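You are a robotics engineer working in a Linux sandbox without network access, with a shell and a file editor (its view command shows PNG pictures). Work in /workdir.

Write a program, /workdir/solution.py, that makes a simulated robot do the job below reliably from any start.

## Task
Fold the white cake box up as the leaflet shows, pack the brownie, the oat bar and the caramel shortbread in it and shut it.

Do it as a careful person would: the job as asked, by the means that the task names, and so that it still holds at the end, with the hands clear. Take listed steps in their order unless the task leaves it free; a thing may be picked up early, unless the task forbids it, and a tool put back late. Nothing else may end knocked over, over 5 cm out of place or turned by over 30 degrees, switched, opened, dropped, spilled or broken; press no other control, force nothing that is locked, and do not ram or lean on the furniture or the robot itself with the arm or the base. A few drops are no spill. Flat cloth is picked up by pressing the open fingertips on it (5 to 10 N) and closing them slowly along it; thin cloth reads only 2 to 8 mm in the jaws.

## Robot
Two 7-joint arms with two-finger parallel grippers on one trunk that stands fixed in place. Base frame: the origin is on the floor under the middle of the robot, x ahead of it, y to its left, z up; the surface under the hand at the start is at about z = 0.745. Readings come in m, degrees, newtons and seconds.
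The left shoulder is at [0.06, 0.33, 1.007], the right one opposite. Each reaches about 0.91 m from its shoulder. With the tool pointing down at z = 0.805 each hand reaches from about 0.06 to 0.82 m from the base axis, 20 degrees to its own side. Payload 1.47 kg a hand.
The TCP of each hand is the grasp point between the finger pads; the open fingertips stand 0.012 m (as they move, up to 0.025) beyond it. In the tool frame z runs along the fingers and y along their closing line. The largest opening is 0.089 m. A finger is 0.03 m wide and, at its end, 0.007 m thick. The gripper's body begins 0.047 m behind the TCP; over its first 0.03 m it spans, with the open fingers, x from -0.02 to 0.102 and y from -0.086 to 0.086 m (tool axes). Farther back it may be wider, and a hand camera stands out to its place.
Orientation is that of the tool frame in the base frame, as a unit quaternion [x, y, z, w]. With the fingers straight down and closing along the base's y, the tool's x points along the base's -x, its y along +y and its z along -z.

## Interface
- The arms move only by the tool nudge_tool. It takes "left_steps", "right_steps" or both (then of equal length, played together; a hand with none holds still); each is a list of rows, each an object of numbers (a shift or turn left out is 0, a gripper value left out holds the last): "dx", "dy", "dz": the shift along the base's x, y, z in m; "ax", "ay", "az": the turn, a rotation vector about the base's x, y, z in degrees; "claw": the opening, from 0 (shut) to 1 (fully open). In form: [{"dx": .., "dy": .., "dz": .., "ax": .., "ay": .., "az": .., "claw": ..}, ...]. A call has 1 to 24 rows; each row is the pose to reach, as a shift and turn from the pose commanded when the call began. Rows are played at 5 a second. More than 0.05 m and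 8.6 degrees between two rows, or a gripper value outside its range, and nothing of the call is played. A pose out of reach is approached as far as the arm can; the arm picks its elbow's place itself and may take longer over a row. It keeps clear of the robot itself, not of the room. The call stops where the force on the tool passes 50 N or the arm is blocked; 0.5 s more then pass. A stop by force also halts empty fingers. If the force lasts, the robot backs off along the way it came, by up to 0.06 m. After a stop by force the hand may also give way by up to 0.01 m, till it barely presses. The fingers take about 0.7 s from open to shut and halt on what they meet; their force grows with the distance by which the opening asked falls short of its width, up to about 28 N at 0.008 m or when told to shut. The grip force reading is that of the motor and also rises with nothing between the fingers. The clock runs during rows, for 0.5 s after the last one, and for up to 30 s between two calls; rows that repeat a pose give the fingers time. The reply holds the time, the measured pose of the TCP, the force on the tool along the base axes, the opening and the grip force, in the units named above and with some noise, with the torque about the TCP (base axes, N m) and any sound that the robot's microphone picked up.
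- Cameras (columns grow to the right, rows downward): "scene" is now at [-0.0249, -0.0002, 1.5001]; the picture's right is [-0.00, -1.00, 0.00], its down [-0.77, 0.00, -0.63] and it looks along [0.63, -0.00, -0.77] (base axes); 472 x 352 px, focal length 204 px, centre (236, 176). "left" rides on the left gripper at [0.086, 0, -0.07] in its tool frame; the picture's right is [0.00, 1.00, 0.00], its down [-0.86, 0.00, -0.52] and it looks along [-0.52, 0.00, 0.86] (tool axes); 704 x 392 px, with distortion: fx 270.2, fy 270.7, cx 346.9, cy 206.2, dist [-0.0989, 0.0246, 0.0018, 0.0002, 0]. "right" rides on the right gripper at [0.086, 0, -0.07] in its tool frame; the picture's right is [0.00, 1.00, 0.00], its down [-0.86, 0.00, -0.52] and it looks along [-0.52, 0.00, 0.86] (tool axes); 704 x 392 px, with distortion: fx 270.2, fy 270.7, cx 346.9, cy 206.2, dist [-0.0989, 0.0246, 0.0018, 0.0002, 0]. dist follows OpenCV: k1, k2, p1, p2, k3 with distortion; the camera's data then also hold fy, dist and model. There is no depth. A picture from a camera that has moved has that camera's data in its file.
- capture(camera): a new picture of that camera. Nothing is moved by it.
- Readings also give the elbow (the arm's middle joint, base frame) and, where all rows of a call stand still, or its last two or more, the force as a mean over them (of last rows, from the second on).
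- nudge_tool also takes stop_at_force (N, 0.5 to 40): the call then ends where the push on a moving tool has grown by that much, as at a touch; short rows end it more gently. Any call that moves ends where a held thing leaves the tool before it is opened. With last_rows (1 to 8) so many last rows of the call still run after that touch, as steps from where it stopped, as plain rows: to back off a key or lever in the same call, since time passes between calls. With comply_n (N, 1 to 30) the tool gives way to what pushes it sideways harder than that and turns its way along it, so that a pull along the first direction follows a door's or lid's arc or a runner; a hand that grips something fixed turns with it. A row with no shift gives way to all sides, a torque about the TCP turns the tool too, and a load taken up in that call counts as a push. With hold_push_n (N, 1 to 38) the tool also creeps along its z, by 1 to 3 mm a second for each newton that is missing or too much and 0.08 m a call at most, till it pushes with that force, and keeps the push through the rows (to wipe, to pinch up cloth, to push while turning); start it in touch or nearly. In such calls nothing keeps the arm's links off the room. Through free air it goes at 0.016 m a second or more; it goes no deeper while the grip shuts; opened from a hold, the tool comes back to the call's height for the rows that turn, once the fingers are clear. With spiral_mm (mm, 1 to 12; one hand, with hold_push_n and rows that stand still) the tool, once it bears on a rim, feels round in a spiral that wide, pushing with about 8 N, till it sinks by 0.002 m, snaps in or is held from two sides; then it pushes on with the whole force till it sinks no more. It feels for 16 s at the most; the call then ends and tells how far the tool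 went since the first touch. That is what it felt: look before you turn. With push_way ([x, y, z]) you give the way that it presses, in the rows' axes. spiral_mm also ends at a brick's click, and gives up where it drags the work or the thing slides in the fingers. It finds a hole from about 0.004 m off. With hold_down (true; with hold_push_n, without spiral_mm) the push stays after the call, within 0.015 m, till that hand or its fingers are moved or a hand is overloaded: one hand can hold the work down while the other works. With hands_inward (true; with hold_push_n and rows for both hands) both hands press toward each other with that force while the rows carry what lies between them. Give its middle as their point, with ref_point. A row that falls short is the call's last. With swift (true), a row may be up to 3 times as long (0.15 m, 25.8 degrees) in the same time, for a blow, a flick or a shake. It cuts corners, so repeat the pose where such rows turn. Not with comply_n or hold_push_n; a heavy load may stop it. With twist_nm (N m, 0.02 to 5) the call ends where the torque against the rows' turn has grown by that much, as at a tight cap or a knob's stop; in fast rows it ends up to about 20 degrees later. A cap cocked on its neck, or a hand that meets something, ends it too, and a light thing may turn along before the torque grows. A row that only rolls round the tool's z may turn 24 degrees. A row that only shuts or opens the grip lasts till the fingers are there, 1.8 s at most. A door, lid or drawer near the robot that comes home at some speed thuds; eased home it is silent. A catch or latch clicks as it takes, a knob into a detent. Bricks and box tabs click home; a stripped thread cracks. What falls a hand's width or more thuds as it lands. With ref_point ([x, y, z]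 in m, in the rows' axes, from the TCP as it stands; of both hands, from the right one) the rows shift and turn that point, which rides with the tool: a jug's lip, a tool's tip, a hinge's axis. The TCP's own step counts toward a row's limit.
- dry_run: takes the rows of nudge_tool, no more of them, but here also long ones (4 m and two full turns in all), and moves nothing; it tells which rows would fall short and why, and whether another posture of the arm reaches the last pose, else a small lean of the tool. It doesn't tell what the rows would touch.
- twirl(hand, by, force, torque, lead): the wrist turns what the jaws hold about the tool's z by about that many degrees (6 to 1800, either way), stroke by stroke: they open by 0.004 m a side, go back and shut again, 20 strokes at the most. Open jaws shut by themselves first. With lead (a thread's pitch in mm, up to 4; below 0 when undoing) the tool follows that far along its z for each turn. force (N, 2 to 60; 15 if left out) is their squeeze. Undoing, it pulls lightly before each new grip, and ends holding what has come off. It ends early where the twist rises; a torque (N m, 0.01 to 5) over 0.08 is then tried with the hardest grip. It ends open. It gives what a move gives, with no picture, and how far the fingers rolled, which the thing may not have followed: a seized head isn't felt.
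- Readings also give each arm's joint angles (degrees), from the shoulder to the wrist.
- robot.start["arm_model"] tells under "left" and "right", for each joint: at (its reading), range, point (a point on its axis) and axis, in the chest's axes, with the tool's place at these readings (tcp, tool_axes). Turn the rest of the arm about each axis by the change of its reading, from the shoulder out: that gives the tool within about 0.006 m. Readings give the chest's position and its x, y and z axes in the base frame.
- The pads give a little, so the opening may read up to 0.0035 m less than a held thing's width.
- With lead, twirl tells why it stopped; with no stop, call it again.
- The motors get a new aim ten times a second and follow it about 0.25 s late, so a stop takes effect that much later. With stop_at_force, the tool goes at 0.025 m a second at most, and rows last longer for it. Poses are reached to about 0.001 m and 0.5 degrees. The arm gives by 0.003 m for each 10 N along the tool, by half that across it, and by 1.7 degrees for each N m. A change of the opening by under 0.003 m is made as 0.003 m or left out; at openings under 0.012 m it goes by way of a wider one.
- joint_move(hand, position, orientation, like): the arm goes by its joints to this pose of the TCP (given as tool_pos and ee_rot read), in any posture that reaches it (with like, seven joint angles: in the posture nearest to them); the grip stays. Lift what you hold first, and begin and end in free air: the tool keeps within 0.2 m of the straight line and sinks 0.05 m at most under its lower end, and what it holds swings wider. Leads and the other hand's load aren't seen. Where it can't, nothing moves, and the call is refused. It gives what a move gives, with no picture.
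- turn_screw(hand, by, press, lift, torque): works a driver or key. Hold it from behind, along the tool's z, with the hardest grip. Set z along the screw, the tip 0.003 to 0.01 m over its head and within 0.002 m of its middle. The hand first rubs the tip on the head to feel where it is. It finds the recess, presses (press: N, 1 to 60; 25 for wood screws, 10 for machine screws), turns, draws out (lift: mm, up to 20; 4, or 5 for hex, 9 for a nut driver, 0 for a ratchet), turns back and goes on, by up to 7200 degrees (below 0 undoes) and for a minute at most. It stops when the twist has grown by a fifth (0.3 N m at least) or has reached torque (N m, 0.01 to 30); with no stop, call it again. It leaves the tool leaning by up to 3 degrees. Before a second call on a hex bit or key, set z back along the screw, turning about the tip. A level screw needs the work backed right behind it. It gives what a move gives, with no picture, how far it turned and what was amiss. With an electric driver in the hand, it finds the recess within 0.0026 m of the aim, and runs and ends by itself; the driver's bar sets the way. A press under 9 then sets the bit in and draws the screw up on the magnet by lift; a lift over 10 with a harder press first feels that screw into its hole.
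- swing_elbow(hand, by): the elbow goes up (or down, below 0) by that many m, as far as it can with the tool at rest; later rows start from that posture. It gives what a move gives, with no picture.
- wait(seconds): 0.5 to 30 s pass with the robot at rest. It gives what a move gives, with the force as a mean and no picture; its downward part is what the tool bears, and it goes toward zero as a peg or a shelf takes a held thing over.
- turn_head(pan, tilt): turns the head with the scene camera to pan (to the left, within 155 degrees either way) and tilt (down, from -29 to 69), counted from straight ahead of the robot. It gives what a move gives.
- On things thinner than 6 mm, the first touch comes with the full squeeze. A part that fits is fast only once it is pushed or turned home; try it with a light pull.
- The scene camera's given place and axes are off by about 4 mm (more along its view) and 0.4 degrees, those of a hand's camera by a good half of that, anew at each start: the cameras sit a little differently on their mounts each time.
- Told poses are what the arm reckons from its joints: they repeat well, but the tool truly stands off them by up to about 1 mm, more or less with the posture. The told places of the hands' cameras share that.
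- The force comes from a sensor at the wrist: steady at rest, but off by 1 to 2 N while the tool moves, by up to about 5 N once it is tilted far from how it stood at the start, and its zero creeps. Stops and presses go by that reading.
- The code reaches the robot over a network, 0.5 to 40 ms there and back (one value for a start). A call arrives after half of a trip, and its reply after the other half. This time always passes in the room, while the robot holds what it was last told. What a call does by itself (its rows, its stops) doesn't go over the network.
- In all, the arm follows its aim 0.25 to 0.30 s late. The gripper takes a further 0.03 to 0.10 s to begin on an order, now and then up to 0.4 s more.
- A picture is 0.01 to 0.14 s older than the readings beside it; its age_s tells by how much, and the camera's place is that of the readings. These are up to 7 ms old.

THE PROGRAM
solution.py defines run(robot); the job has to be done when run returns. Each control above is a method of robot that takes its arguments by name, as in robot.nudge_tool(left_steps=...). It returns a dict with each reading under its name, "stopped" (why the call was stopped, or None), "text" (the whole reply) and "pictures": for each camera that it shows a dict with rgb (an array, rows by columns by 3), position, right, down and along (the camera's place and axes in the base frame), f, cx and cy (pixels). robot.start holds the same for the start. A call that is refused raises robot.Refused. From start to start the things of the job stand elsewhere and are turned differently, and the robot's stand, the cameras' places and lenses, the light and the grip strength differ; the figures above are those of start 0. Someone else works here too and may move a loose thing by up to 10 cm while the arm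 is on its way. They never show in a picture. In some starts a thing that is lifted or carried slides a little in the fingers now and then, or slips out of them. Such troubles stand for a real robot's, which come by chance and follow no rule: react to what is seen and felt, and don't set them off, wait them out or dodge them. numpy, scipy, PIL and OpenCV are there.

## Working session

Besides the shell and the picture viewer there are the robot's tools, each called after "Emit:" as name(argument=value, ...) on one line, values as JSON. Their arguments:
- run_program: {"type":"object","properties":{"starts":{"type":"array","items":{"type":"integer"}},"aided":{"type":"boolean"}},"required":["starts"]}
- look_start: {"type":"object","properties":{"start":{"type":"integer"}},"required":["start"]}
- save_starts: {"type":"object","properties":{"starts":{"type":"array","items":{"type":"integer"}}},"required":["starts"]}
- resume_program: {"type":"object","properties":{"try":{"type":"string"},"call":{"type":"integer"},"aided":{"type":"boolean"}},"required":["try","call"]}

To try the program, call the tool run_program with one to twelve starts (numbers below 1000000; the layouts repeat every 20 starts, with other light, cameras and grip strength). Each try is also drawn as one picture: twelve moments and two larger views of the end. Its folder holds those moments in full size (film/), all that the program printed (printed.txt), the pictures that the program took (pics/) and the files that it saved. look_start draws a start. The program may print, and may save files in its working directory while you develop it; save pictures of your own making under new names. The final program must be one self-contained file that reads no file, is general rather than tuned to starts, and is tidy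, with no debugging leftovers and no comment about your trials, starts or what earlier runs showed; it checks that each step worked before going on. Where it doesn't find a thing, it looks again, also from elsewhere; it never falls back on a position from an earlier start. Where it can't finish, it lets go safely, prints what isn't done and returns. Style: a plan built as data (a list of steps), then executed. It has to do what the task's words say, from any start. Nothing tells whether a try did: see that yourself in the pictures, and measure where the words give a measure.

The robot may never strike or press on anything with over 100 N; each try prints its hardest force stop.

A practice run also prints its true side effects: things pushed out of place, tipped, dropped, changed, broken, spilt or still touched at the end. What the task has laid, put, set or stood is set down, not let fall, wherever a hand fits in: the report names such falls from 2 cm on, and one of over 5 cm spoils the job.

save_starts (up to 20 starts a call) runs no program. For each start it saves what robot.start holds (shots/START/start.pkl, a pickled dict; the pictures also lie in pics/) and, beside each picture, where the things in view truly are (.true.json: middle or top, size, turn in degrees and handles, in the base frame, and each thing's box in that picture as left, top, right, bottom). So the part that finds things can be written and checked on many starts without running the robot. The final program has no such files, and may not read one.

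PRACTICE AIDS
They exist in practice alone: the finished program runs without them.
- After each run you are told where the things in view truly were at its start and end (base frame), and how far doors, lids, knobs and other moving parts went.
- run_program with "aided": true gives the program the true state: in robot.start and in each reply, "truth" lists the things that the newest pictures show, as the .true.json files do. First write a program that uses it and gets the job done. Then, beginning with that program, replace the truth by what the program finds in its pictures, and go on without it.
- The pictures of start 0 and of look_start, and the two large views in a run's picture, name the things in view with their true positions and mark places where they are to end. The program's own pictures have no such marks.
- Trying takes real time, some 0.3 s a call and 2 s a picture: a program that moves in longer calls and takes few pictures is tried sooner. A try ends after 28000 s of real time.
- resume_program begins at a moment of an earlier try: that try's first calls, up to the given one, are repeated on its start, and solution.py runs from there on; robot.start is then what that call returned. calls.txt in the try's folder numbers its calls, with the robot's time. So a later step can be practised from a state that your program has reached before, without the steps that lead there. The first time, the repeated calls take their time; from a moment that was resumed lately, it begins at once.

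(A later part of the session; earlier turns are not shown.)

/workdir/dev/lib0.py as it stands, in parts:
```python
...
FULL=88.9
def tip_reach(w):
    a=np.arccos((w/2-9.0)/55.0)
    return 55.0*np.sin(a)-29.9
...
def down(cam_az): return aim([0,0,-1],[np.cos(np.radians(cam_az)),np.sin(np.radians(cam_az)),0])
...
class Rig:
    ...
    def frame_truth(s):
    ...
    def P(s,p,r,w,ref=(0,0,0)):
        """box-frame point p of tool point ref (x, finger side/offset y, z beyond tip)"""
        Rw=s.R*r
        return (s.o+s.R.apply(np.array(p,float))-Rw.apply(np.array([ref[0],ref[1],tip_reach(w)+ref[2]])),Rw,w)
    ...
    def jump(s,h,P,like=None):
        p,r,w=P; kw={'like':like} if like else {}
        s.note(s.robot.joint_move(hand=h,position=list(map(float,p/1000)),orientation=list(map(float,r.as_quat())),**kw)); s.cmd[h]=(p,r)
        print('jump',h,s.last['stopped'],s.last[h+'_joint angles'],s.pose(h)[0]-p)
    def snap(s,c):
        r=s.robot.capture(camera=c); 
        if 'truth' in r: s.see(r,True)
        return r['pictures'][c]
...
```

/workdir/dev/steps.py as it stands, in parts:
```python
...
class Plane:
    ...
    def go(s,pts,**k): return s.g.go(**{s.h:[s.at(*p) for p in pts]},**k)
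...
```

View /workdir/view/a.png

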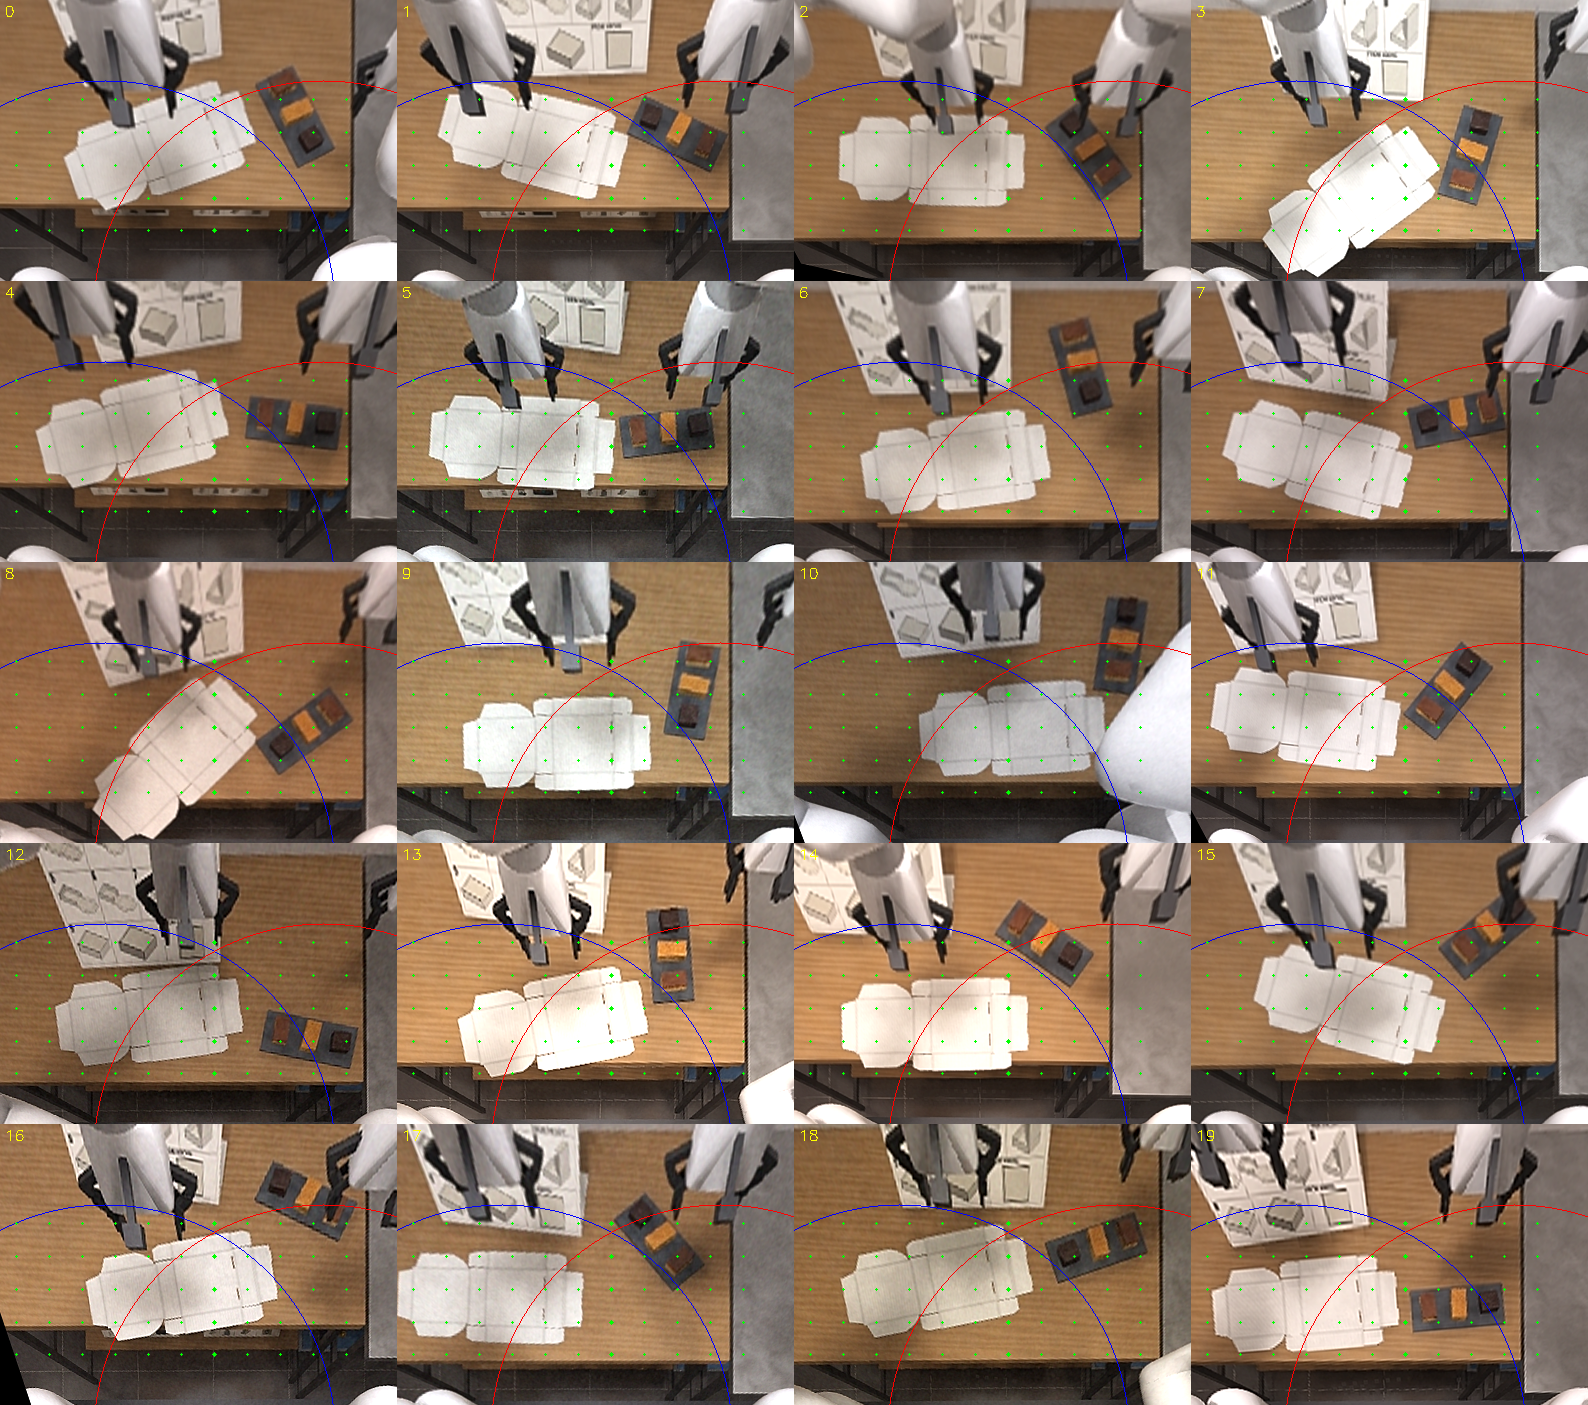

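```bash
cd /workdir && cat > dev/e5.py <<'EOF'
def run(robot):
    g=Rig(robot); g.frame_truth(); g.show=()
    T=dict(g.T)
    h='right'
    g.jump(h,(np.array([500,-240,950.]),down(0),FULL),like=[30,20,0,90,0,70,30])
    g.jump('left',(np.array([450,300,1000.]),down(0),FULL),like=[20,20,0,90,0,70,0])
    for name,W,shorts in (('brownie',55,(0,-1,1,2)),('oat bar',45,(1,2,3)),('caramel shortbread',42,(1,2,3,4))):
        t=T[name]; c=np.array(t['centre'])*1000; az=(t['yaw']+90)%180-90
        print(name,t['size'],t['yaw'])
        r=down(az)
        at=lambda z,w:(np.array([c[0],c[1],753+z+tip_reach(W)]),r,w)
        g.go(right=[at(80,W+16)]); g.snap(h); g.go(right=[at(7,W+16)])
        for s in shorts:
            g.go(right=[at(7,W+6)]*2); a=g.last['right_grasp_force']
            g.go(right=[at(7,W-s)]*4); L=g.last; print(' short',s,'w',L['right_gripper_width']*1000,'grip',a,L['right_grasp_force'],L['right_force'])
            g.go(right=[at(17,W-s)]*4,step=3); L=g.last; g.snap(h); print('    up w',L['right_gripper_width']*1000,'grip',L['right_grasp_force'],L['right_force'],g.T[name]['centre'])
            g.go(right=[at(7,W-s)]*2,step=3)
        g.go(right=[at(7,W+16)]*2+[at(80,W+16)])
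EOF
cat dev/lib0.py dev/steps.py dev/e5.py > solution.py
```

```text
(no output)
```

Emit:
run_program(starts=[2], aided=true)

```text
start 2: the program ran to its end; ended at 89 s after 69 calls; force stops 0; side effects: none; picture: runs/051_start2/film.png
truly, at the start (base frame, m): white cake box middle [0.518, 0.152, 0.746], turned -1.0 degrees; brownie middle [0.614, -0.191, 0.765], turned 131.0 degrees; white cake box inside top [0.518, 0.153, 0.748], turned -1.0 degrees; oat bar middle [0.542, -0.245, 0.764], turned 124.0 degrees; caramel shortbread middle [0.469, -0.298, 0.764], turned 129.0 degrees; white cake box left side middle [0.406, 0.154, 0.746], turned to 0.0 degrees (shut 90.0, open 0.0); white cake box left front ear middle [0.403, 0.036, 0.746], turned to -0.0 degrees (shut 90.0, open 0.0); white cake box front wall middle [0.515, 0.034, 0.746], turned to -0.0 degrees (shut 90.0, open 0.0); white cake box wall top middle [0.515, 0.005, 0.746], turned to -0.0 degrees (shut 90.0, open 0.0); white cake box inner wall middle [0.514, -0.023, 0.746], turned to 0.0 degrees (shut 90.0, open 0.0); white cake box left back ear middle [0.408, 0.271, 0.746], turned to 0.0 degrees (shut 90.0, open 0.0); white cake box back wall middle [0.52, 0.269, 0.746], turned to -0.0 degrees (shut 90.0, open 0.0); white cake box right side middle [0.63, 0.149, 0.746], turned to 0.0 degrees (shut 90.0, open 0.0); serving slate middle [0.542, -0.245, 0.749], turned 127.0 degrees; white cake box right front ear middle [0.627, 0.032, 0.746], turned to -0.0 degrees (shut 90.0, open 0.0); white cake box right back ear middle [0.632, 0.266, 0.746], turned to 0.0 degrees (shut 90.0, open 0.0)
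truly, at the end (base frame, m): white cake box middle [0.518, 0.152, 0.746], turned -1.0 degrees; brownie middle [0.614, -0.191, 0.765], turned 131.0 degrees; white cake box inside top [0.518, 0.153, 0.748], turned -1.0 degrees; oat bar middle [0.542, -0.244, 0.764], turned 124.0 degrees; caramel shortbread middle [0.469, -0.298, 0.764], turned 129.0 degrees; serving slate middle [0.542, -0.245, 0.749], turned 127.0 degrees; white cake box left back ear middle [0.408, 0.271, 0.746], turned to 0.0 degrees (shut 90.0, open 0.0); white cake box back wall middle [0.52, 0.269, 0.746], turned to -0.0 degrees (shut 90.0, open 0.0); white cake box left lid wing middle [0.421, 0.386, 0.746], turned to 0.0 degrees (shut 90.0, open 0.0); white cake box lid middle [0.523, 0.381, 0.746], turned to 0.0 degrees (shut 90.0, open 0.0); white cake box left side middle [0.406, 0.154, 0.746], turned to 0.0 degrees (shut 90.0, open 0.0); white cake box inner wall middle [0.514, -0.023, 0.746], turned to 0.0 degrees (shut 90.0, open 0.0); white cake box right back ear middle [0.632, 0.266, 0.746], turned to 0.0 degrees (shut 90.0, open 0.0); white cake box right lid wing middle [0.625, 0.382, 0.746], turned to 0.0 degrees (shut 90.0, open 0.0); white cake box lid flap middle [0.525, 0.488, 0.746], turned to 0.0 degrees (shut 90.0, open 0.0); white cake box wall top middle [0.515, 0.005, 0.746], turned to -0.0 degrees (shut 90.0, open 0.0)
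truly, parts that move: white cake box left side turns from 90 (shut) to 0 (open) degrees: 0 at the start, 0 to 0 on the way, 0 at the end; white cake box left front ear turns from 90 (shut) to 0 (open) degrees: -0 at the start, -0 to -0 on the way, -0 at the end; white cake box front wall turns from 90 (shut) to 0 (open) degrees: -0 at the start, -0 to -0 on the way, -0 at the end; white cake box wall top turns from 90 (shut) to 0 (open) degrees: -0 at the start, -0 to -0 on the way, -0 at the end; white cake box inner wall turns from 90 (shut) to 0 (open) degrees: 0 at the start, 0 to 0 on the way, 0 at the end; white cake box left back ear turns from 90 (shut) to 0 (open) degrees: 0 at the start, 0 to 0 on the way, 0 at the end; white cake box back wall turns from 90 (shut) to 0 (open) degrees: -0 at the start, -0 to -0 on the way, -0 at the end; white cake box right side turns from 90 (shut) to 0 (open) degrees: 0 at the start, 0 to 0 on the way, 0 at the end
frame [517.8 151.6 745. ] -1.13
jump right None [15.3, -2.8, -3.7, 123.0, -0.3, 59.8, 12.0] [-0.2 -0.3 -0.4]
jump left None [2.4, -16.2, 1.8, 128.2, 0.4, 68.0, 4.1] [ 0.   0.2 -0.5]
brownie [0.055, 0.055, 0.024] 131.0
 short 0 w 55.1 grip 0.0 0.3 [0.1, 0.1, 0.1]
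    up w 55.1 grip 0.0 [0.1, 0.1, -0.2] [0.614, -0.191, 0.765]
 short -1 w 56.300000000000004 grip 0.0 0.1 [-0.1, 0.1, 0.0]
    up w 56.300000000000004 grip 0.1 [-0.1, 0.0, -0.2] [0.614, -0.191, 0.765]
 short 1 w 54.800000000000004 grip 0.1 0.8 [0.0, 0.0, 0.0]
    up w 54.800000000000004 grip 0.0 [0.0, 0.2, -0.6] [0.614, -0.191, 0.768]
 short 2 w 53.1 grip 0.0 0.6 [0.2, -0.1, 0.9]
    up w 52.8 grip 0.4 [0.0, 0.2, -0.5] [0.614, -0.191, 0.773]
oat bar [0.085, 0.045, 0.022] 124.0
 short 1 w 44.699999999999996 grip 0.1 0.7 [0.0, -0.1, 0.2]
    up w 44.699999999999996 grip 0.0 [0.0, 0.0, -0.6] [0.541, -0.244, 0.773]
 short 2 w 44.1 grip 0.0 1.9 [0.0, 0.0, 0.6]
    up w 44.1 grip 2.1 [-0.1, 0.1, -0.7] [0.542, -0.245, 0.773]
 short 3 w 44.1 grip 0.1 3.0 [-0.3, -0.1, 0.5]
    up w 43.5 grip 3.3 [-0.2, 0.0, -0.7] [0.541, -0.244, 0.773]
caramel shortbread [0.072, 0.042, 0.022] 129.0
 short 1 w 41.5 grip 0.0 2.6 [0.0, 0.0, 0.2]
    up w 41.5 grip 2.5 [-0.1, -0.1, -0.8] [0.469, -0.297, 0.774]
 short 2 w 41.5 grip 0.2 4.5 [-0.1, -0.2, 0.2]
    up w 41.5 grip 4.2 [-0.3, 0.0, -0.7] [0.469, -0.298, 0.774]
 short 3 w 41.5 grip 0.0 6.2 [-0.1, 0.0, 0.2]
    up w 41.5 grip 5.9 [0.1, 0.0, -0.8] [0.469, -0.298, 0.774]
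 short 4 w 41.2 grip 0.0 7.9 [0.0, -0.1, 0.2]
    up w 41.2 grip 8.7 [-0.1, 0.0, -0.6] [0.47, -0.298, 0.774]
```

```bash
cd /workdir; grep -v NOTE runs/051_start2/printed.txt | head -50; tail -1 runs/051_start2/calls.txt
```

```text
frame [517.8 151.6 745. ] -1.13
jump right None [15.3, -2.8, -3.7, 123.0, -0.3, 59.8, 12.0] [-0.2 -0.3 -0.4]
jump left None [2.4, -16.2, 1.8, 128.2, 0.4, 68.0, 4.1] [ 0.   0.2 -0.5]
brownie [0.055, 0.055, 0.024] 131.0
 short 0 w 55.1 grip 0.0 0.3 [0.1, 0.1, 0.1]
    up w 55.1 grip 0.0 [0.1, 0.1, -0.2] [0.614, -0.191, 0.765]
 short -1 w 56.300000000000004 grip 0.0 0.1 [-0.1, 0.1, 0.0]
    up w 56.300000000000004 grip 0.1 [-0.1, 0.0, -0.2] [0.614, -0.191, 0.765]
 short 1 w 54.800000000000004 grip 0.1 0.8 [0.0, 0.0, 0.0]
    up w 54.800000000000004 grip 0.0 [0.0, 0.2, -0.6] [0.614, -0.191, 0.768]
 short 2 w 53.1 grip 0.0 0.6 [0.2, -0.1, 0.9]
    up w 52.8 grip 0.4 [0.0, 0.2, -0.5] [0.614, -0.191, 0.773]
oat bar [0.085, 0.045, 0.022] 124.0
 short 1 w 44.699999999999996 grip 0.1 0.7 [0.0, -0.1, 0.2]
    up w 44.699999999999996 grip 0.0 [0.0, 0.0, -0.6] [0.541, -0.244, 0.773]
 short 2 w 44.1 grip 0.0 1.9 [0.0, 0.0, 0.6]
    up w 44.1 grip 2.1 [-0.1, 0.1, -0.7] [0.542, -0.245, 0.773]
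 short 3 w 44.1 grip 0.1 3.0 [-0.3, -0.1, 0.5]
    up w 43.5 grip 3.3 [-0.2, 0.0, -0.7] [0.541, -0.244, 0.773]
caramel shortbread [0.072, 0.042, 0.022] 129.0
 short 1 w 41.5 grip 0.0 2.6 [0.0, 0.0, 0.2]
    up w 41.5 grip 2.5 [-0.1, -0.1, -0.8] [0.469, -0.297, 0.774]
 short 2 w 41.5 grip 0.2 4.5 [-0.1, -0.2, 0.2]
    up w 41.5 grip 4.2 [-0.3, 0.0, -0.7] [0.469, -0.298, 0.774]
 short 3 w 41.5 grip 0.0 6.2 [-0.1, 0.0, 0.2]
    up w 41.5 grip 5.9 [0.1, 0.0, -0.8] [0.469, -0.298, 0.774]
 short 4 w 41.2 grip 0.0 7.9 [0.0, -0.1, 0.2]
    up w 41.2 grip 8.7 [-0.1, 0.0, -0.6] [0.47, -0.298, 0.774]
69 89.3 s nudge_tool
```

```bash
cd /workdir
cat > dev/e5.py <<'EOF'
import pickle
def run(robot):
    g=Rig(robot); g.frame_truth(); g.show=()
    D=[]
    def rec(tag,cams):
        D.append(dict(tag=tag,pics={c:g.snap(c) for c in cams},truth=dict(g.T),last={k:v for k,v in g.last.items() if k!='pictures'}))
    D.append(dict(tag='start',pics=robot.start['pictures'],truth=dict(g.T),last={k:v for k,v in g.last.items() if k!='pictures'}))
    g.jump('left',(np.array([470,400,1020.]),down(90),FULL),like=[10,0,0,110,0,70,-80])
    g.jump('right',(np.array([470,-300,1020.]),down(-90),FULL),like=[10,0,0,110,0,70,100])
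    rec('wide',('left','right','scene')); g.frame_truth()
    g.go(left=[g.P([0,117,170],down(0),0)],right=[g.P([0,-117,170],down(0),0)])
    rec('hover',('left','right'))
    pickle.dump(D,open('data.pkl','wb'))
EOF
cat dev/lib0.py dev/steps.py dev/e5.py > solution.py
```

```text
(no output)
```

Emit:
run_program(starts=[0,3,5,7,8,10,12,13,14,17,19,6], aided=true)

```text
start 0: the program ran to its end; ended at 10 s after 8 calls; force stops 0; side effects: none; picture: runs/052_start0/film.png
truly, at the start (base frame, m): white cake box middle [0.584, 0.096, 0.746], turned 20.0 degrees; brownie middle [0.57, -0.277, 0.765], turned -58.0 degrees; white cake box inside top [0.583, 0.098, 0.748], turned 20.0 degrees; oat bar middle [0.65, -0.235, 0.764], turned -65.0 degrees; caramel shortbread middle [0.73, -0.193, 0.764], turned -60.0 degrees; white cake box left back ear middle [0.439, 0.168, 0.746], turned to 0.0 degrees (shut 90.0, open 0.0); white cake box left side middle [0.478, 0.058, 0.746], turned to 0.0 degrees (shut 90.0, open 0.0); serving slate middle [0.65, -0.235, 0.749], turned -62.0 degrees; white cake box left lid wing middle [0.409, 0.28, 0.746], turned to 0.0 degrees (shut 90.0, open 0.0); white cake box back wall middle [0.544, 0.206, 0.746], turned to -0.0 degrees (shut 90.0, open 0.0); white cake box left front ear middle [0.518, -0.053, 0.746], turned to -0.0 degrees (shut 90.0, open 0.0); white cake box lid middle [0.506, 0.312, 0.746], turned to 0.0 degrees (shut 90.0, open 0.0); white cake box inner wall middle [0.643, -0.068, 0.746], turned to 0.0 degrees (shut 90.0, open 0.0); white cake box wall top middle [0.633, -0.041, 0.746], turned to -0.0 degrees (shut 90.0, open 0.0); white cake box front wall middle [0.624, -0.014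, 0.746], turned to -0.0 degrees (shut 90.0, open 0.0)
truly, at the end (base frame, m): white cake box middle [0.584, 0.096, 0.746], turned 20.0 degrees; brownie middle [0.57, -0.277, 0.765], turned -58.0 degrees; white cake box inside top [0.583, 0.098, 0.748], turned 20.0 degrees; oat bar middle [0.65, -0.235, 0.764], turned -65.0 degrees; caramel shortbread middle [0.73, -0.193, 0.764], turned -60.0 degrees; white cake box back wall middle [0.544, 0.206, 0.746], turned to -0.0 degrees (shut 90.0, open 0.0); white cake box front wall middle [0.624, -0.014, 0.746], turned to -0.0 degrees (shut 90.0, open 0.0); white cake box wall top middle [0.633, -0.041, 0.746], turned to -0.0 degrees (shut 90.0, open 0.0); white cake box inner wall middle [0.643, -0.068, 0.746], turned to 0.0 degrees (shut 90.0, open 0.0); white cake box right back ear middle [0.649, 0.244, 0.746], turned to 0.0 degrees (shut 90.0, open 0.0); white cake box left back ear middle [0.439, 0.168, 0.746], turned to 0.0 degrees (shut 90.0, open 0.0); white cake box right front ear middle [0.729, 0.024, 0.746], turned to -0.0 degrees (shut 90.0, open 0.0); white cake box lid middle [0.506, 0.312, 0.746], turned to 0.0 degrees (shut 90.0, open 0.0); white cake box left front ear middle [0.518, -0.053, 0.746], turned to -0.0 degrees (shut 90.0, open 0.0); white cake box right lid wing middle [0.601, 0.349, 0.746], turned to 0.0 degrees (shut 90.0, open 0.0); white cake box left lid wing middle [0.409, 0.28, 0.746], turned to 0.0 degrees (shut 90.0, open 0.0)
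truly, parts that move: white cake box left back ear turns from 90 (shut) to 0 (open) degrees: 0 at the start, 0 to 0 on the way, 0 at the end; white cake box left side turns from 90 (shut) to 0 (open) degrees: 0 at the start, 0 to 0 on the way, 0 at the end; white cake box left lid wing turns from 90 (shut) to 0 (open) degrees: 0 at the start, 0 to 0 on the way, 0 at the end; white cake box back wall turns from 90 (shut) to 0 (open) degrees: -0 at the start, -0 to -0 on the way, -0 at the end; white cake box left front ear turns from 90 (shut) to 0 (open) degrees: -0 at the start, -0 to -0 on the way, -0 at the end; white cake box lid turns from 90 (shut) to 0 (open) degrees: 0 at the start, 0 to 0 on the way, 0 at the end; white cake box inner wall turns from 90 (shut) to 0 (open) degrees: 0 at the start, 0 to 0 on the way, 0 at the end; white cake box wall top turns from 90 (shut) to 0 (open) degrees: -0 at the start, -0 to -0 on the way, -0 at the end
frame [583.8  96.1 745. ] 19.83
jump left None [-108.8, -63.9, 62.1, 115.9, 53.9, 100.7, 35.4] [-0.4  0.3  0.1]
jump right None [5.9, -12.8, -1.7, 121.6, -0.2, 71.1, 94.3] [0.6 0.2 0. ]
frame [583.9  96.  745. ] 19.89

start 3: the program ran to its end; ended at 14 s after 8 calls; force stops 0; side effects: none; picture: runs/052_start3/film.png
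truly, at the start (base frame, m): white cake box middle [0.443, 0.097, 0.746], turned 36.0 degrees; brownie middle [0.623, -0.229, 0.765], turned 77.0 degrees; white cake box inside top [0.442, 0.098, 0.748], turned 36.0 degrees; oat bar middle [0.537, -0.203, 0.764], turned 70.0 degrees; caramel shortbread middle [0.451, -0.178, 0.764], turned 75.0 degrees; white cake box back wall middle [0.374, 0.191, 0.746], turned to -0.0 degrees (shut 90.0, open 0.0); white cake box right side middle [0.534, 0.164, 0.746], turned to -0.0 degrees (shut 90.0, open 0.0); serving slate middle [0.537, -0.203, 0.749], turned 73.0 degrees; white cake box right back ear middle [0.464, 0.257, 0.746], turned to 0.0 degrees (shut 90.0, open 0.0); white cake box left side middle [0.353, 0.03, 0.746], turned to 0.0 degrees (shut 90.0, open 0.0); white cake box front wall middle [0.513, 0.003, 0.746], turned to -0.0 degrees (shut 90.0, open 0.0); white cake box left back ear middle [0.284, 0.124, 0.746], turned to 0.0 degrees (shut 90.0, open 0.0); white cake box right front ear middle [0.603, 0.069, 0.746], turned to -0.0 degrees (shut 90.0, open 0.0); white cake box wall top middle [0.53, -0.021, 0.746], turned to -0.0 degrees (shut 90.0, open 0.0); white cake box lid middle [0.307, 0.281, 0.746], turned to -0.0 degrees (shut 90.0, open 0.0); white cake box left front ear middle [0.423, -0.064, 0.746], turned to -0.0 degrees (shut 90.0, open 0.0)
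truly, at the end (base frame, m): white cake box middle [0.443, 0.097, 0.746], turned 36.0 degrees; brownie middle [0.623, -0.229, 0.765], turned 77.0 degrees; white cake box inside top [0.442, 0.098, 0.748], turned 36.0 degrees; oat bar middle [0.537, -0.203, 0.764], turned 70.0 degrees; caramel shortbread middle [0.451, -0.178, 0.764], turned 75.0 degrees; white cake box front wall middle [0.513, 0.003, 0.746], turned to -0.0 degrees (shut 90.0, open 0.0); white cake box back wall middle [0.374, 0.191, 0.746], turned to -0.0 degrees (shut 90.0, open 0.0); white cake box wall top middle [0.53, -0.021, 0.746], turned to -0.0 degrees (shut 90.0, open 0.0); white cake box inner wall middle [0.547, -0.044, 0.746], turned to -0.0 degrees (shut 90.0, open 0.0); white cake box left front ear middle [0.423, -0.064, 0.746], turned to -0.0 degrees (shut 90.0, open 0.0); white cake box left back ear middle [0.284, 0.124, 0.746], turned to 0.0 degrees (shut 90.0, open 0.0); white cake box right front ear middle [0.603, 0.069, 0.746], turned to -0.0 degrees (shut 90.0, open 0.0); white cake box right back ear middle [0.464, 0.257, 0.746], turned to 0.0 degrees (shut 90.0, open 0.0); white cake box lid middle [0.307, 0.281, 0.746], turned to -0.0 degrees (shut 90.0, open 0.0); white cake box left lid wing middle [0.223, 0.224, 0.746], turned to 0.0 degrees (shut 90.0, open 0.0); white cake box right lid wing middle [0.387, 0.345, 0.746], turned to 0.0 degrees (shut 90.0, open 0.0)
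truly, parts that move: white cake box back wall turns from 90 (shut) to 0 (open) degrees: -0 at the start, -0 to -0 on the way, -0 at the end; white cake box right side turns from 90 (shut) to 0 (open) degrees: -0 at the start, -0 to -0 on the way, -0 at the end; white cake box right back ear turns from 90 (shut) to 0 (open) degrees: 0 at the start, 0 to 0 on the way, 0 at the end; white cake box left side turns from 90 (shut) to 0 (open) degrees: 0 at the start, 0 to 0 on the way, 0 at the end; white cake box front wall turns from 90 (shut) to 0 (open) degrees: -0 at the start, -0 to -0 on the way, -0 at the end; white cake box left back ear turns from 90 (shut) to 0 (open) degrees: 0 at the start, 0 to 0 on the way, 0 at the end; white cake box right front ear turns from 90 (shut) to 0 (open) degrees: -0 at the start, -0 to -0 on the way, -0 at the end; white cake box wall top turns from 90 (shut) to 0 (open) degrees: -0 at the start, -0 to -0 on the way, -0 at the end
frame [443.4  97.  745. ] 36.42
jump left None [-109.0, -64.4, 61.9, 115.8, 54.2, 101.0, 35.3] [0.1 0.  0.3]
jump right None [6.3, -12.9, -1.9, 121.7, -0.6, 71.1, 94.7] [ 0.1 -0.2  0.5]
frame [443.3  96.9 745. ] 36.39

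start 5: the program ran to its end; ended at 14 s after 8 calls; force stops 0; side effects: none; picture: runs/052_start5/film.png
truly, at the start (base frame, m): white cake box middle [0.513, 0.194, 0.746], turned -4.0 degrees; brownie middle [0.553, -0.257, 0.765], turned 11.0 degrees; white cake box inside top [0.513, 0.196, 0.748], turned -4.0 degrees; oat bar middle [0.543, -0.167, 0.764], turned 4.0 degrees; caramel shortbread middle [0.532, -0.078, 0.764], turned 9.0 degrees; white cake box left side middle [0.401, 0.202, 0.746], turned to 0.0 degrees (shut 90.0, open 0.0); white cake box left front ear middle [0.393, 0.084, 0.746], turned to -0.0 degrees (shut 90.0, open 0.0); white cake box front wall middle [0.505, 0.077, 0.746], turned to -0.0 degrees (shut 90.0, open 0.0); serving slate middle [0.543, -0.167, 0.749], turned 7.0 degrees; white cake box wall top middle [0.503, 0.048, 0.746], turned to -0.0 degrees (shut 90.0, open 0.0); white cake box left back ear middle [0.41, 0.318, 0.746], turned to 0.0 degrees (shut 90.0, open 0.0); white cake box inner wall middle [0.501, 0.02, 0.746], turned to 0.0 degrees (shut 90.0, open 0.0); white cake box back wall middle [0.521, 0.311, 0.746], turned to -0.0 degrees (shut 90.0, open 0.0); white cake box right side middle [0.625, 0.186, 0.746], turned to 0.0 degrees (shut 90.0, open 0.0); white cake box right front ear middle [0.617, 0.069, 0.746], turned to -0.0 degrees (shut 90.0, open 0.0); white cake box right back ear middle [0.633, 0.303, 0.746], turned to 0.0 degrees (shut 90.0, open 0.0)
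truly, at the end (base frame, m): white cake box middle [0.513, 0.194, 0.746], turned -4.0 degrees; brownie middle [0.553, -0.257, 0.765], turned 11.0 degrees; white cake box inside top [0.513, 0.196, 0.748], turned -4.0 degrees; oat bar middle [0.543, -0.167, 0.764], turned 4.0 degrees; caramel shortbread middle [0.532, -0.078, 0.764], turned 9.0 degrees; white cake box front wall middle [0.505, 0.077, 0.746], turned to -0.0 degrees (shut 90.0, open 0.0); white cake box back wall middle [0.521, 0.311, 0.746], turned to -0.0 degrees (shut 90.0, open 0.0); white cake box wall top middle [0.503, 0.048, 0.746], turned to -0.0 degrees (shut 90.0, open 0.0); white cake box inner wall middle [0.501, 0.02, 0.746], turned to 0.0 degrees (shut 90.0, open 0.0); white cake box left front ear middle [0.393, 0.084, 0.746], turned to -0.0 degrees (shut 90.0, open 0.0); white cake box right back ear middle [0.633, 0.303, 0.746], turned to 0.0 degrees (shut 90.0, open 0.0); white cake box right front ear middle [0.617, 0.069, 0.746], turned to -0.0 degrees (shut 90.0, open 0.0); white cake box left back ear middle [0.41, 0.318, 0.746], turned to 0.0 degrees (shut 90.0, open 0.0); white cake box lid middle [0.529, 0.423, 0.746], turned to 0.0 degrees (shut 90.0, open 0.0); white cake box right lid wing middle [0.631, 0.419, 0.746], turned to 0.0 degrees (shut 90.0, open 0.0); white cake box left lid wing middle [0.427, 0.433, 0.746], turned to 0.0 degrees (shut 90.0, open 0.0)
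truly, parts that move: white cake box left side turns from 90 (shut) to 0 (open) degrees: 0 at the start, 0 to 0 on the way, 0 at the end; white cake box left front ear turns from 90 (shut) to 0 (open) degrees: -0 at the start, -0 to -0 on the way, -0 at the end; white cake box front wall turns from 90 (shut) to 0 (open) degrees: -0 at the start, -0 to -0 on the way, -0 at the end; white cake box wall top turns from 90 (shut) to 0 (open) degrees: -0 at the start, -0 to -0 on the way, -0 at the end; white cake box left back ear turns from 90 (shut) to 0 (open) degrees: 0 at the start, 0 to 0 on the way, 0 at the end; white cake box inner wall turns from 90 (shut) to 0 (open) degrees: 0 at the start, 0 to 0 on the way, 0 at the end; white cake box back wall turns from 90 (shut) to 0 (open) degrees: -0 at the start, -0 to -0 on the way, -0 at the end; white cake box right side turns from 90 (shut) to 0 (open) degrees: 0 at the start, 0 to 0 on the way, 0 at the end
frame [513.4 194.  745. ] -4.03
jump left None [-107.9, -62.3, 62.6, 116.0, 52.9, 99.4, 36.0] [ 0.3  0.  -0.2]
jump right None [9.1, -12.8, -4.4, 121.6, -1.1, 71.3, 95.3] [0.  0.4 0.3]
frame [513.4 193.9 745. ] -3.93

start 7: the program ran to its end; ended at 13 s after 8 calls; force stops 0; side effects: none; picture: runs/052_start7/film.png
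truly, at the start (base frame, m): white cake box middle [0.448, 0.197, 0.746], turned -15.0 degrees; brownie middle [0.566, -0.061, 0.765], turned -164.0 degrees; white cake box inside top [0.448, 0.198, 0.748], turned -15.0 degrees; oat bar middle [0.585, -0.149, 0.764], turned -171.0 degrees; caramel shortbread middle [0.604, -0.237, 0.764], turned -166.0 degrees; serving slate middle [0.585, -0.149, 0.749], turned -168.0 degrees; white cake box front wall middle [0.417, 0.084, 0.746], turned to -0.0 degrees (shut 90.0, open 0.0); white cake box left side middle [0.34, 0.226, 0.746], turned to 0.0 degrees (shut 90.0, open 0.0); white cake box wall top middle [0.409, 0.056, 0.746], turned to -0.0 degrees (shut 90.0, open 0.0); white cake box right side middle [0.556, 0.167, 0.746], turned to 0.0 degrees (shut 90.0, open 0.0); white cake box left front ear middle [0.309, 0.113, 0.746], turned to -0.0 degrees (shut 90.0, open 0.0); white cake box inner wall middle [0.402, 0.028, 0.746], turned to 0.0 degrees (shut 90.0, open 0.0); white cake box right front ear middle [0.525, 0.054, 0.746], turned to -0.0 degrees (shut 90.0, open 0.0); white cake box back wall middle [0.479, 0.31, 0.746], turned to -0.0 degrees (shut 90.0, open 0.0); white cake box left back ear middle [0.371, 0.339, 0.746], turned to 0.0 degrees (shut 90.0, open 0.0); white cake box right back ear middle [0.587, 0.279, 0.746], turned to 0.0 degrees (shut 90.0, open 0.0)
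truly, at the end (base frame, m): white cake box middle [0.448, 0.197, 0.746], turned -15.0 degrees; brownie middle [0.566, -0.061, 0.765], turned -164.0 degrees; white cake box inside top [0.448, 0.198, 0.748], turned -15.0 degrees; oat bar middle [0.585, -0.149, 0.764], turned -171.0 degrees; caramel shortbread middle [0.604, -0.237, 0.764], turned -166.0 degrees; white cake box front wall middle [0.417, 0.084, 0.746], turned to -0.0 degrees (shut 90.0, open 0.0); white cake box back wall middle [0.479, 0.31, 0.746], turned to -0.0 degrees (shut 90.0, open 0.0); white cake box wall top middle [0.409, 0.056, 0.746], turned to -0.0 degrees (shut 90.0, open 0.0); white cake box inner wall middle [0.402, 0.028, 0.746], turned to 0.0 degrees (shut 90.0, open 0.0); white cake box left front ear middle [0.309, 0.113, 0.746], turned to -0.0 degrees (shut 90.0, open 0.0); white cake box lid middle [0.509, 0.418, 0.746], turned to 0.0 degrees (shut 90.0, open 0.0); white cake box left back ear middle [0.371, 0.339, 0.746], turned to 0.0 degrees (shut 90.0, open 0.0); white cake box right front ear middle [0.525, 0.054, 0.746], turned to -0.0 degrees (shut 90.0, open 0.0); white cake box right back ear middle [0.587, 0.279, 0.746], turned to 0.0 degrees (shut 90.0, open 0.0); white cake box left lid wing middle [0.412, 0.448, 0.746], turned to 0.0 degrees (shut 90.0, open 0.0); white cake box right lid wing middle [0.608, 0.394, 0.746], turned to 0.0 degrees (shut 90.0, open 0.0)
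truly, parts that move: white cake box front wall turns from 90 (shut) to 0 (open) degrees: -0 at the start, -0 to -0 on the way, -0 at the end; white cake box left side turns from 90 (shut) to 0 (open) degrees: 0 at the start, 0 to 0 on the way, 0 at the end; white cake box wall top turns from 90 (shut) to 0 (open) degrees: -0 at the start, -0 to -0 on the way, -0 at the end; white cake box right side turns from 90 (shut) to 0 (open) degrees: 0 at the start, 0 to 0 on the way, 0 at the end; white cake box left front ear turns from 90 (shut) to 0 (open) degrees: -0 at the start, -0 to -0 on the way, -0 at the end; white cake box inner wall turns from 90 (shut) to 0 (open) degrees: 0 at the start, 0 to 0 on the way, 0 at the end; white cake box right front ear turns from 90 (shut) to 0 (open) degrees: -0 at the start, -0 to -0 on the way, -0 at the end; white cake box back wall turns from 90 (shut) to 0 (open) degrees: -0 at the start, -0 to -0 on the way, -0 at the end
frame [448.  196.8 745. ] -15.32
jump left None [-109.2, -64.1, 62.1, 115.6, 54.0, 101.1, 35.1] [-0.2  0.2  0.1]
jump right None [7.6, -12.9, -3.0, 121.9, -0.8, 71.0, 95.2] [-0.2  0.1 -0.8]
frame [447.9 196.9 745. ] -15.45

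start 8: the program ran to its end; ended at 14 s after 8 calls; force stops 0; side effects: none; picture: runs/052_start8/film.png
truly, at the start (base frame, m): white cake box middle [0.456, 0.067, 0.746], turned 45.0 degrees; brownie middle [0.434, -0.2, 0.765], turned -140.0 degrees; white cake box inside top [0.455, 0.068, 0.748], turned 45.0 degrees; oat bar middle [0.487, -0.273, 0.764], turned -147.0 degrees; caramel shortbread middle [0.54, -0.345, 0.764], turned -142.0 degrees; serving slate middle [0.487, -0.273, 0.749], turned -144.0 degrees; white cake box back wall middle [0.374, 0.15, 0.746], turned to -0.0 degrees (shut 90.0, open 0.0); white cake box right side middle [0.536, 0.146, 0.746], turned to -0.0 degrees (shut 90.0, open 0.0); white cake box right back ear middle [0.454, 0.229, 0.746], turned to 0.0 degrees (shut 90.0, open 0.0); white cake box left side middle [0.377, -0.012, 0.746], turned to 0.0 degrees (shut 90.0, open 0.0); white cake box front wall middle [0.539, -0.017, 0.746], turned to -0.0 degrees (shut 90.0, open 0.0); white cake box left back ear middle [0.295, 0.071, 0.746], turned to 0.0 degrees (shut 90.0, open 0.0); white cake box right front ear middle [0.619, 0.062, 0.746], turned to -0.0 degrees (shut 90.0, open 0.0); white cake box wall top middle [0.559, -0.037, 0.746], turned to -0.0 degrees (shut 90.0, open 0.0); white cake box left front ear middle [0.459, -0.095, 0.746], turned to -0.0 degrees (shut 90.0, open 0.0); white cake box lid middle [0.295, 0.23, 0.746], turned to -0.0 degrees (shut 90.0, open 0.0)
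truly, at the end (base frame, m): white cake box middle [0.456, 0.067, 0.746], turned 45.0 degrees; brownie middle [0.434, -0.2, 0.765], turned -140.0 degrees; white cake box inside top [0.455, 0.068, 0.748], turned 45.0 degrees; oat bar middle [0.487, -0.273, 0.764], turned -147.0 degrees; caramel shortbread middle [0.54, -0.345, 0.764], turned -142.0 degrees; white cake box front wall middle [0.539, -0.017, 0.746], turned to -0.0 degrees (shut 90.0, open 0.0); white cake box back wall middle [0.374, 0.15, 0.746], turned to -0.0 degrees (shut 90.0, open 0.0); white cake box wall top middle [0.559, -0.037, 0.746], turned to -0.0 degrees (shut 90.0, open 0.0); white cake box inner wall middle [0.579, -0.057, 0.746], turned to 0.0 degrees (shut 90.0, open 0.0); white cake box right front ear middle [0.619, 0.062, 0.746], turned to -0.0 degrees (shut 90.0, open 0.0); white cake box left back ear middle [0.295, 0.071, 0.746], turned to 0.0 degrees (shut 90.0, open 0.0); white cake box right back ear middle [0.454, 0.229, 0.746], turned to 0.0 degrees (shut 90.0, open 0.0); white cake box lid middle [0.295, 0.23, 0.746], turned to -0.0 degrees (shut 90.0, open 0.0); white cake box left front ear middle [0.459, -0.095, 0.746], turned to -0.0 degrees (shut 90.0, open 0.0); white cake box left lid wing middle [0.22, 0.161, 0.746], turned to 0.0 degrees (shut 90.0, open 0.0); white cake box right lid wing middle [0.366, 0.304, 0.746], turned to 0.0 degrees (shut 90.0, open 0.0)
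truly, parts that move: white cake box back wall turns from 90 (shut) to 0 (open) degrees: -0 at the start, -0 to -0 on the way, -0 at the end; white cake box right side turns from 90 (shut) to 0 (open) degrees: -0 at the start, -0 to -0 on the way, -0 at the end; white cake box right back ear turns from 90 (shut) to 0 (open) degrees: 0 at the start, 0 to 0 on the way, 0 at the end; white cake box left side turns from 90 (shut) to 0 (open) degrees: 0 at the start, 0 to 0 on the way, 0 at the end; white cake box front wall turns from 90 (shut) to 0 (open) degrees: -0 at the start, -0 to -0 on the way, -0 at the end; white cake box left back ear turns from 90 (shut) to 0 (open) degrees: 0 at the start, 0 to 0 on the way, 0 at the end; white cake box right front ear turns from 90 (shut) to 0 (open) degrees: -0 at the start, -0 to -0 on the way, -0 at the end; white cake box wall top turns from 90 (shut) to 0 (open) degrees: -0 at the start, -0 to -0 on the way, -0 at the end
frame [456.4  67.  745. ] 44.75
jump left None [-109.2, -64.4, 62.0, 115.8, 54.3, 101.2, 35.1] [-0.4  0.3 -0.5]
jump right None [7.1, -12.6, -2.5, 121.5, -0.7, 71.4, 95.0] [0.1 0.4 0. ]
frame [456.4  67.  745. ] 44.75

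start 10: the program ran to its end; ended at 10 s after 8 calls; force stops 0; side effects: none; picture: runs/052_start10/film.png
truly, at the start (base frame, m): white cake box middle [0.496, -0.081, 0.746], turned 4.0 degrees; brownie middle [0.831, -0.34, 0.765], turned 86.0 degrees; white cake box inside top [0.495, -0.079, 0.748], turned 4.0 degrees; oat bar middle [0.742, -0.327, 0.764], turned 79.0 degrees; caramel shortbread middle [0.653, -0.314, 0.764], turned 84.0 degrees; white cake box left front ear middle [0.392, -0.206, 0.746], turned to -0.0 degrees (shut 90.0, open 0.0); white cake box back wall middle [0.488, 0.036, 0.746], turned to -0.0 degrees (shut 90.0, open 0.0); white cake box inner wall middle [0.507, -0.255, 0.746], turned to 0.0 degrees (shut 90.0, open 0.0); white cake box wall top middle [0.506, -0.227, 0.746], turned to -0.0 degrees (shut 90.0, open 0.0); white cake box right back ear middle [0.599, 0.043, 0.746], turned to 0.0 degrees (shut 90.0, open 0.0); white cake box front wall middle [0.504, -0.198, 0.746], turned to -0.0 degrees (shut 90.0, open 0.0); white cake box left back ear middle [0.376, 0.028, 0.746], turned to 0.0 degrees (shut 90.0, open 0.0); white cake box lid middle [0.48, 0.148, 0.746], turned to 0.0 degrees (shut 90.0, open 0.0); white cake box right side middle [0.607, -0.073, 0.746], turned to 0.0 degrees (shut 90.0, open 0.0); white cake box left side middle [0.384, -0.089, 0.746], turned to 0.0 degrees (shut 90.0, open 0.0); white cake box right lid wing middle [0.581, 0.158, 0.746], turned to 0.0 degrees (shut 90.0, open 0.0)
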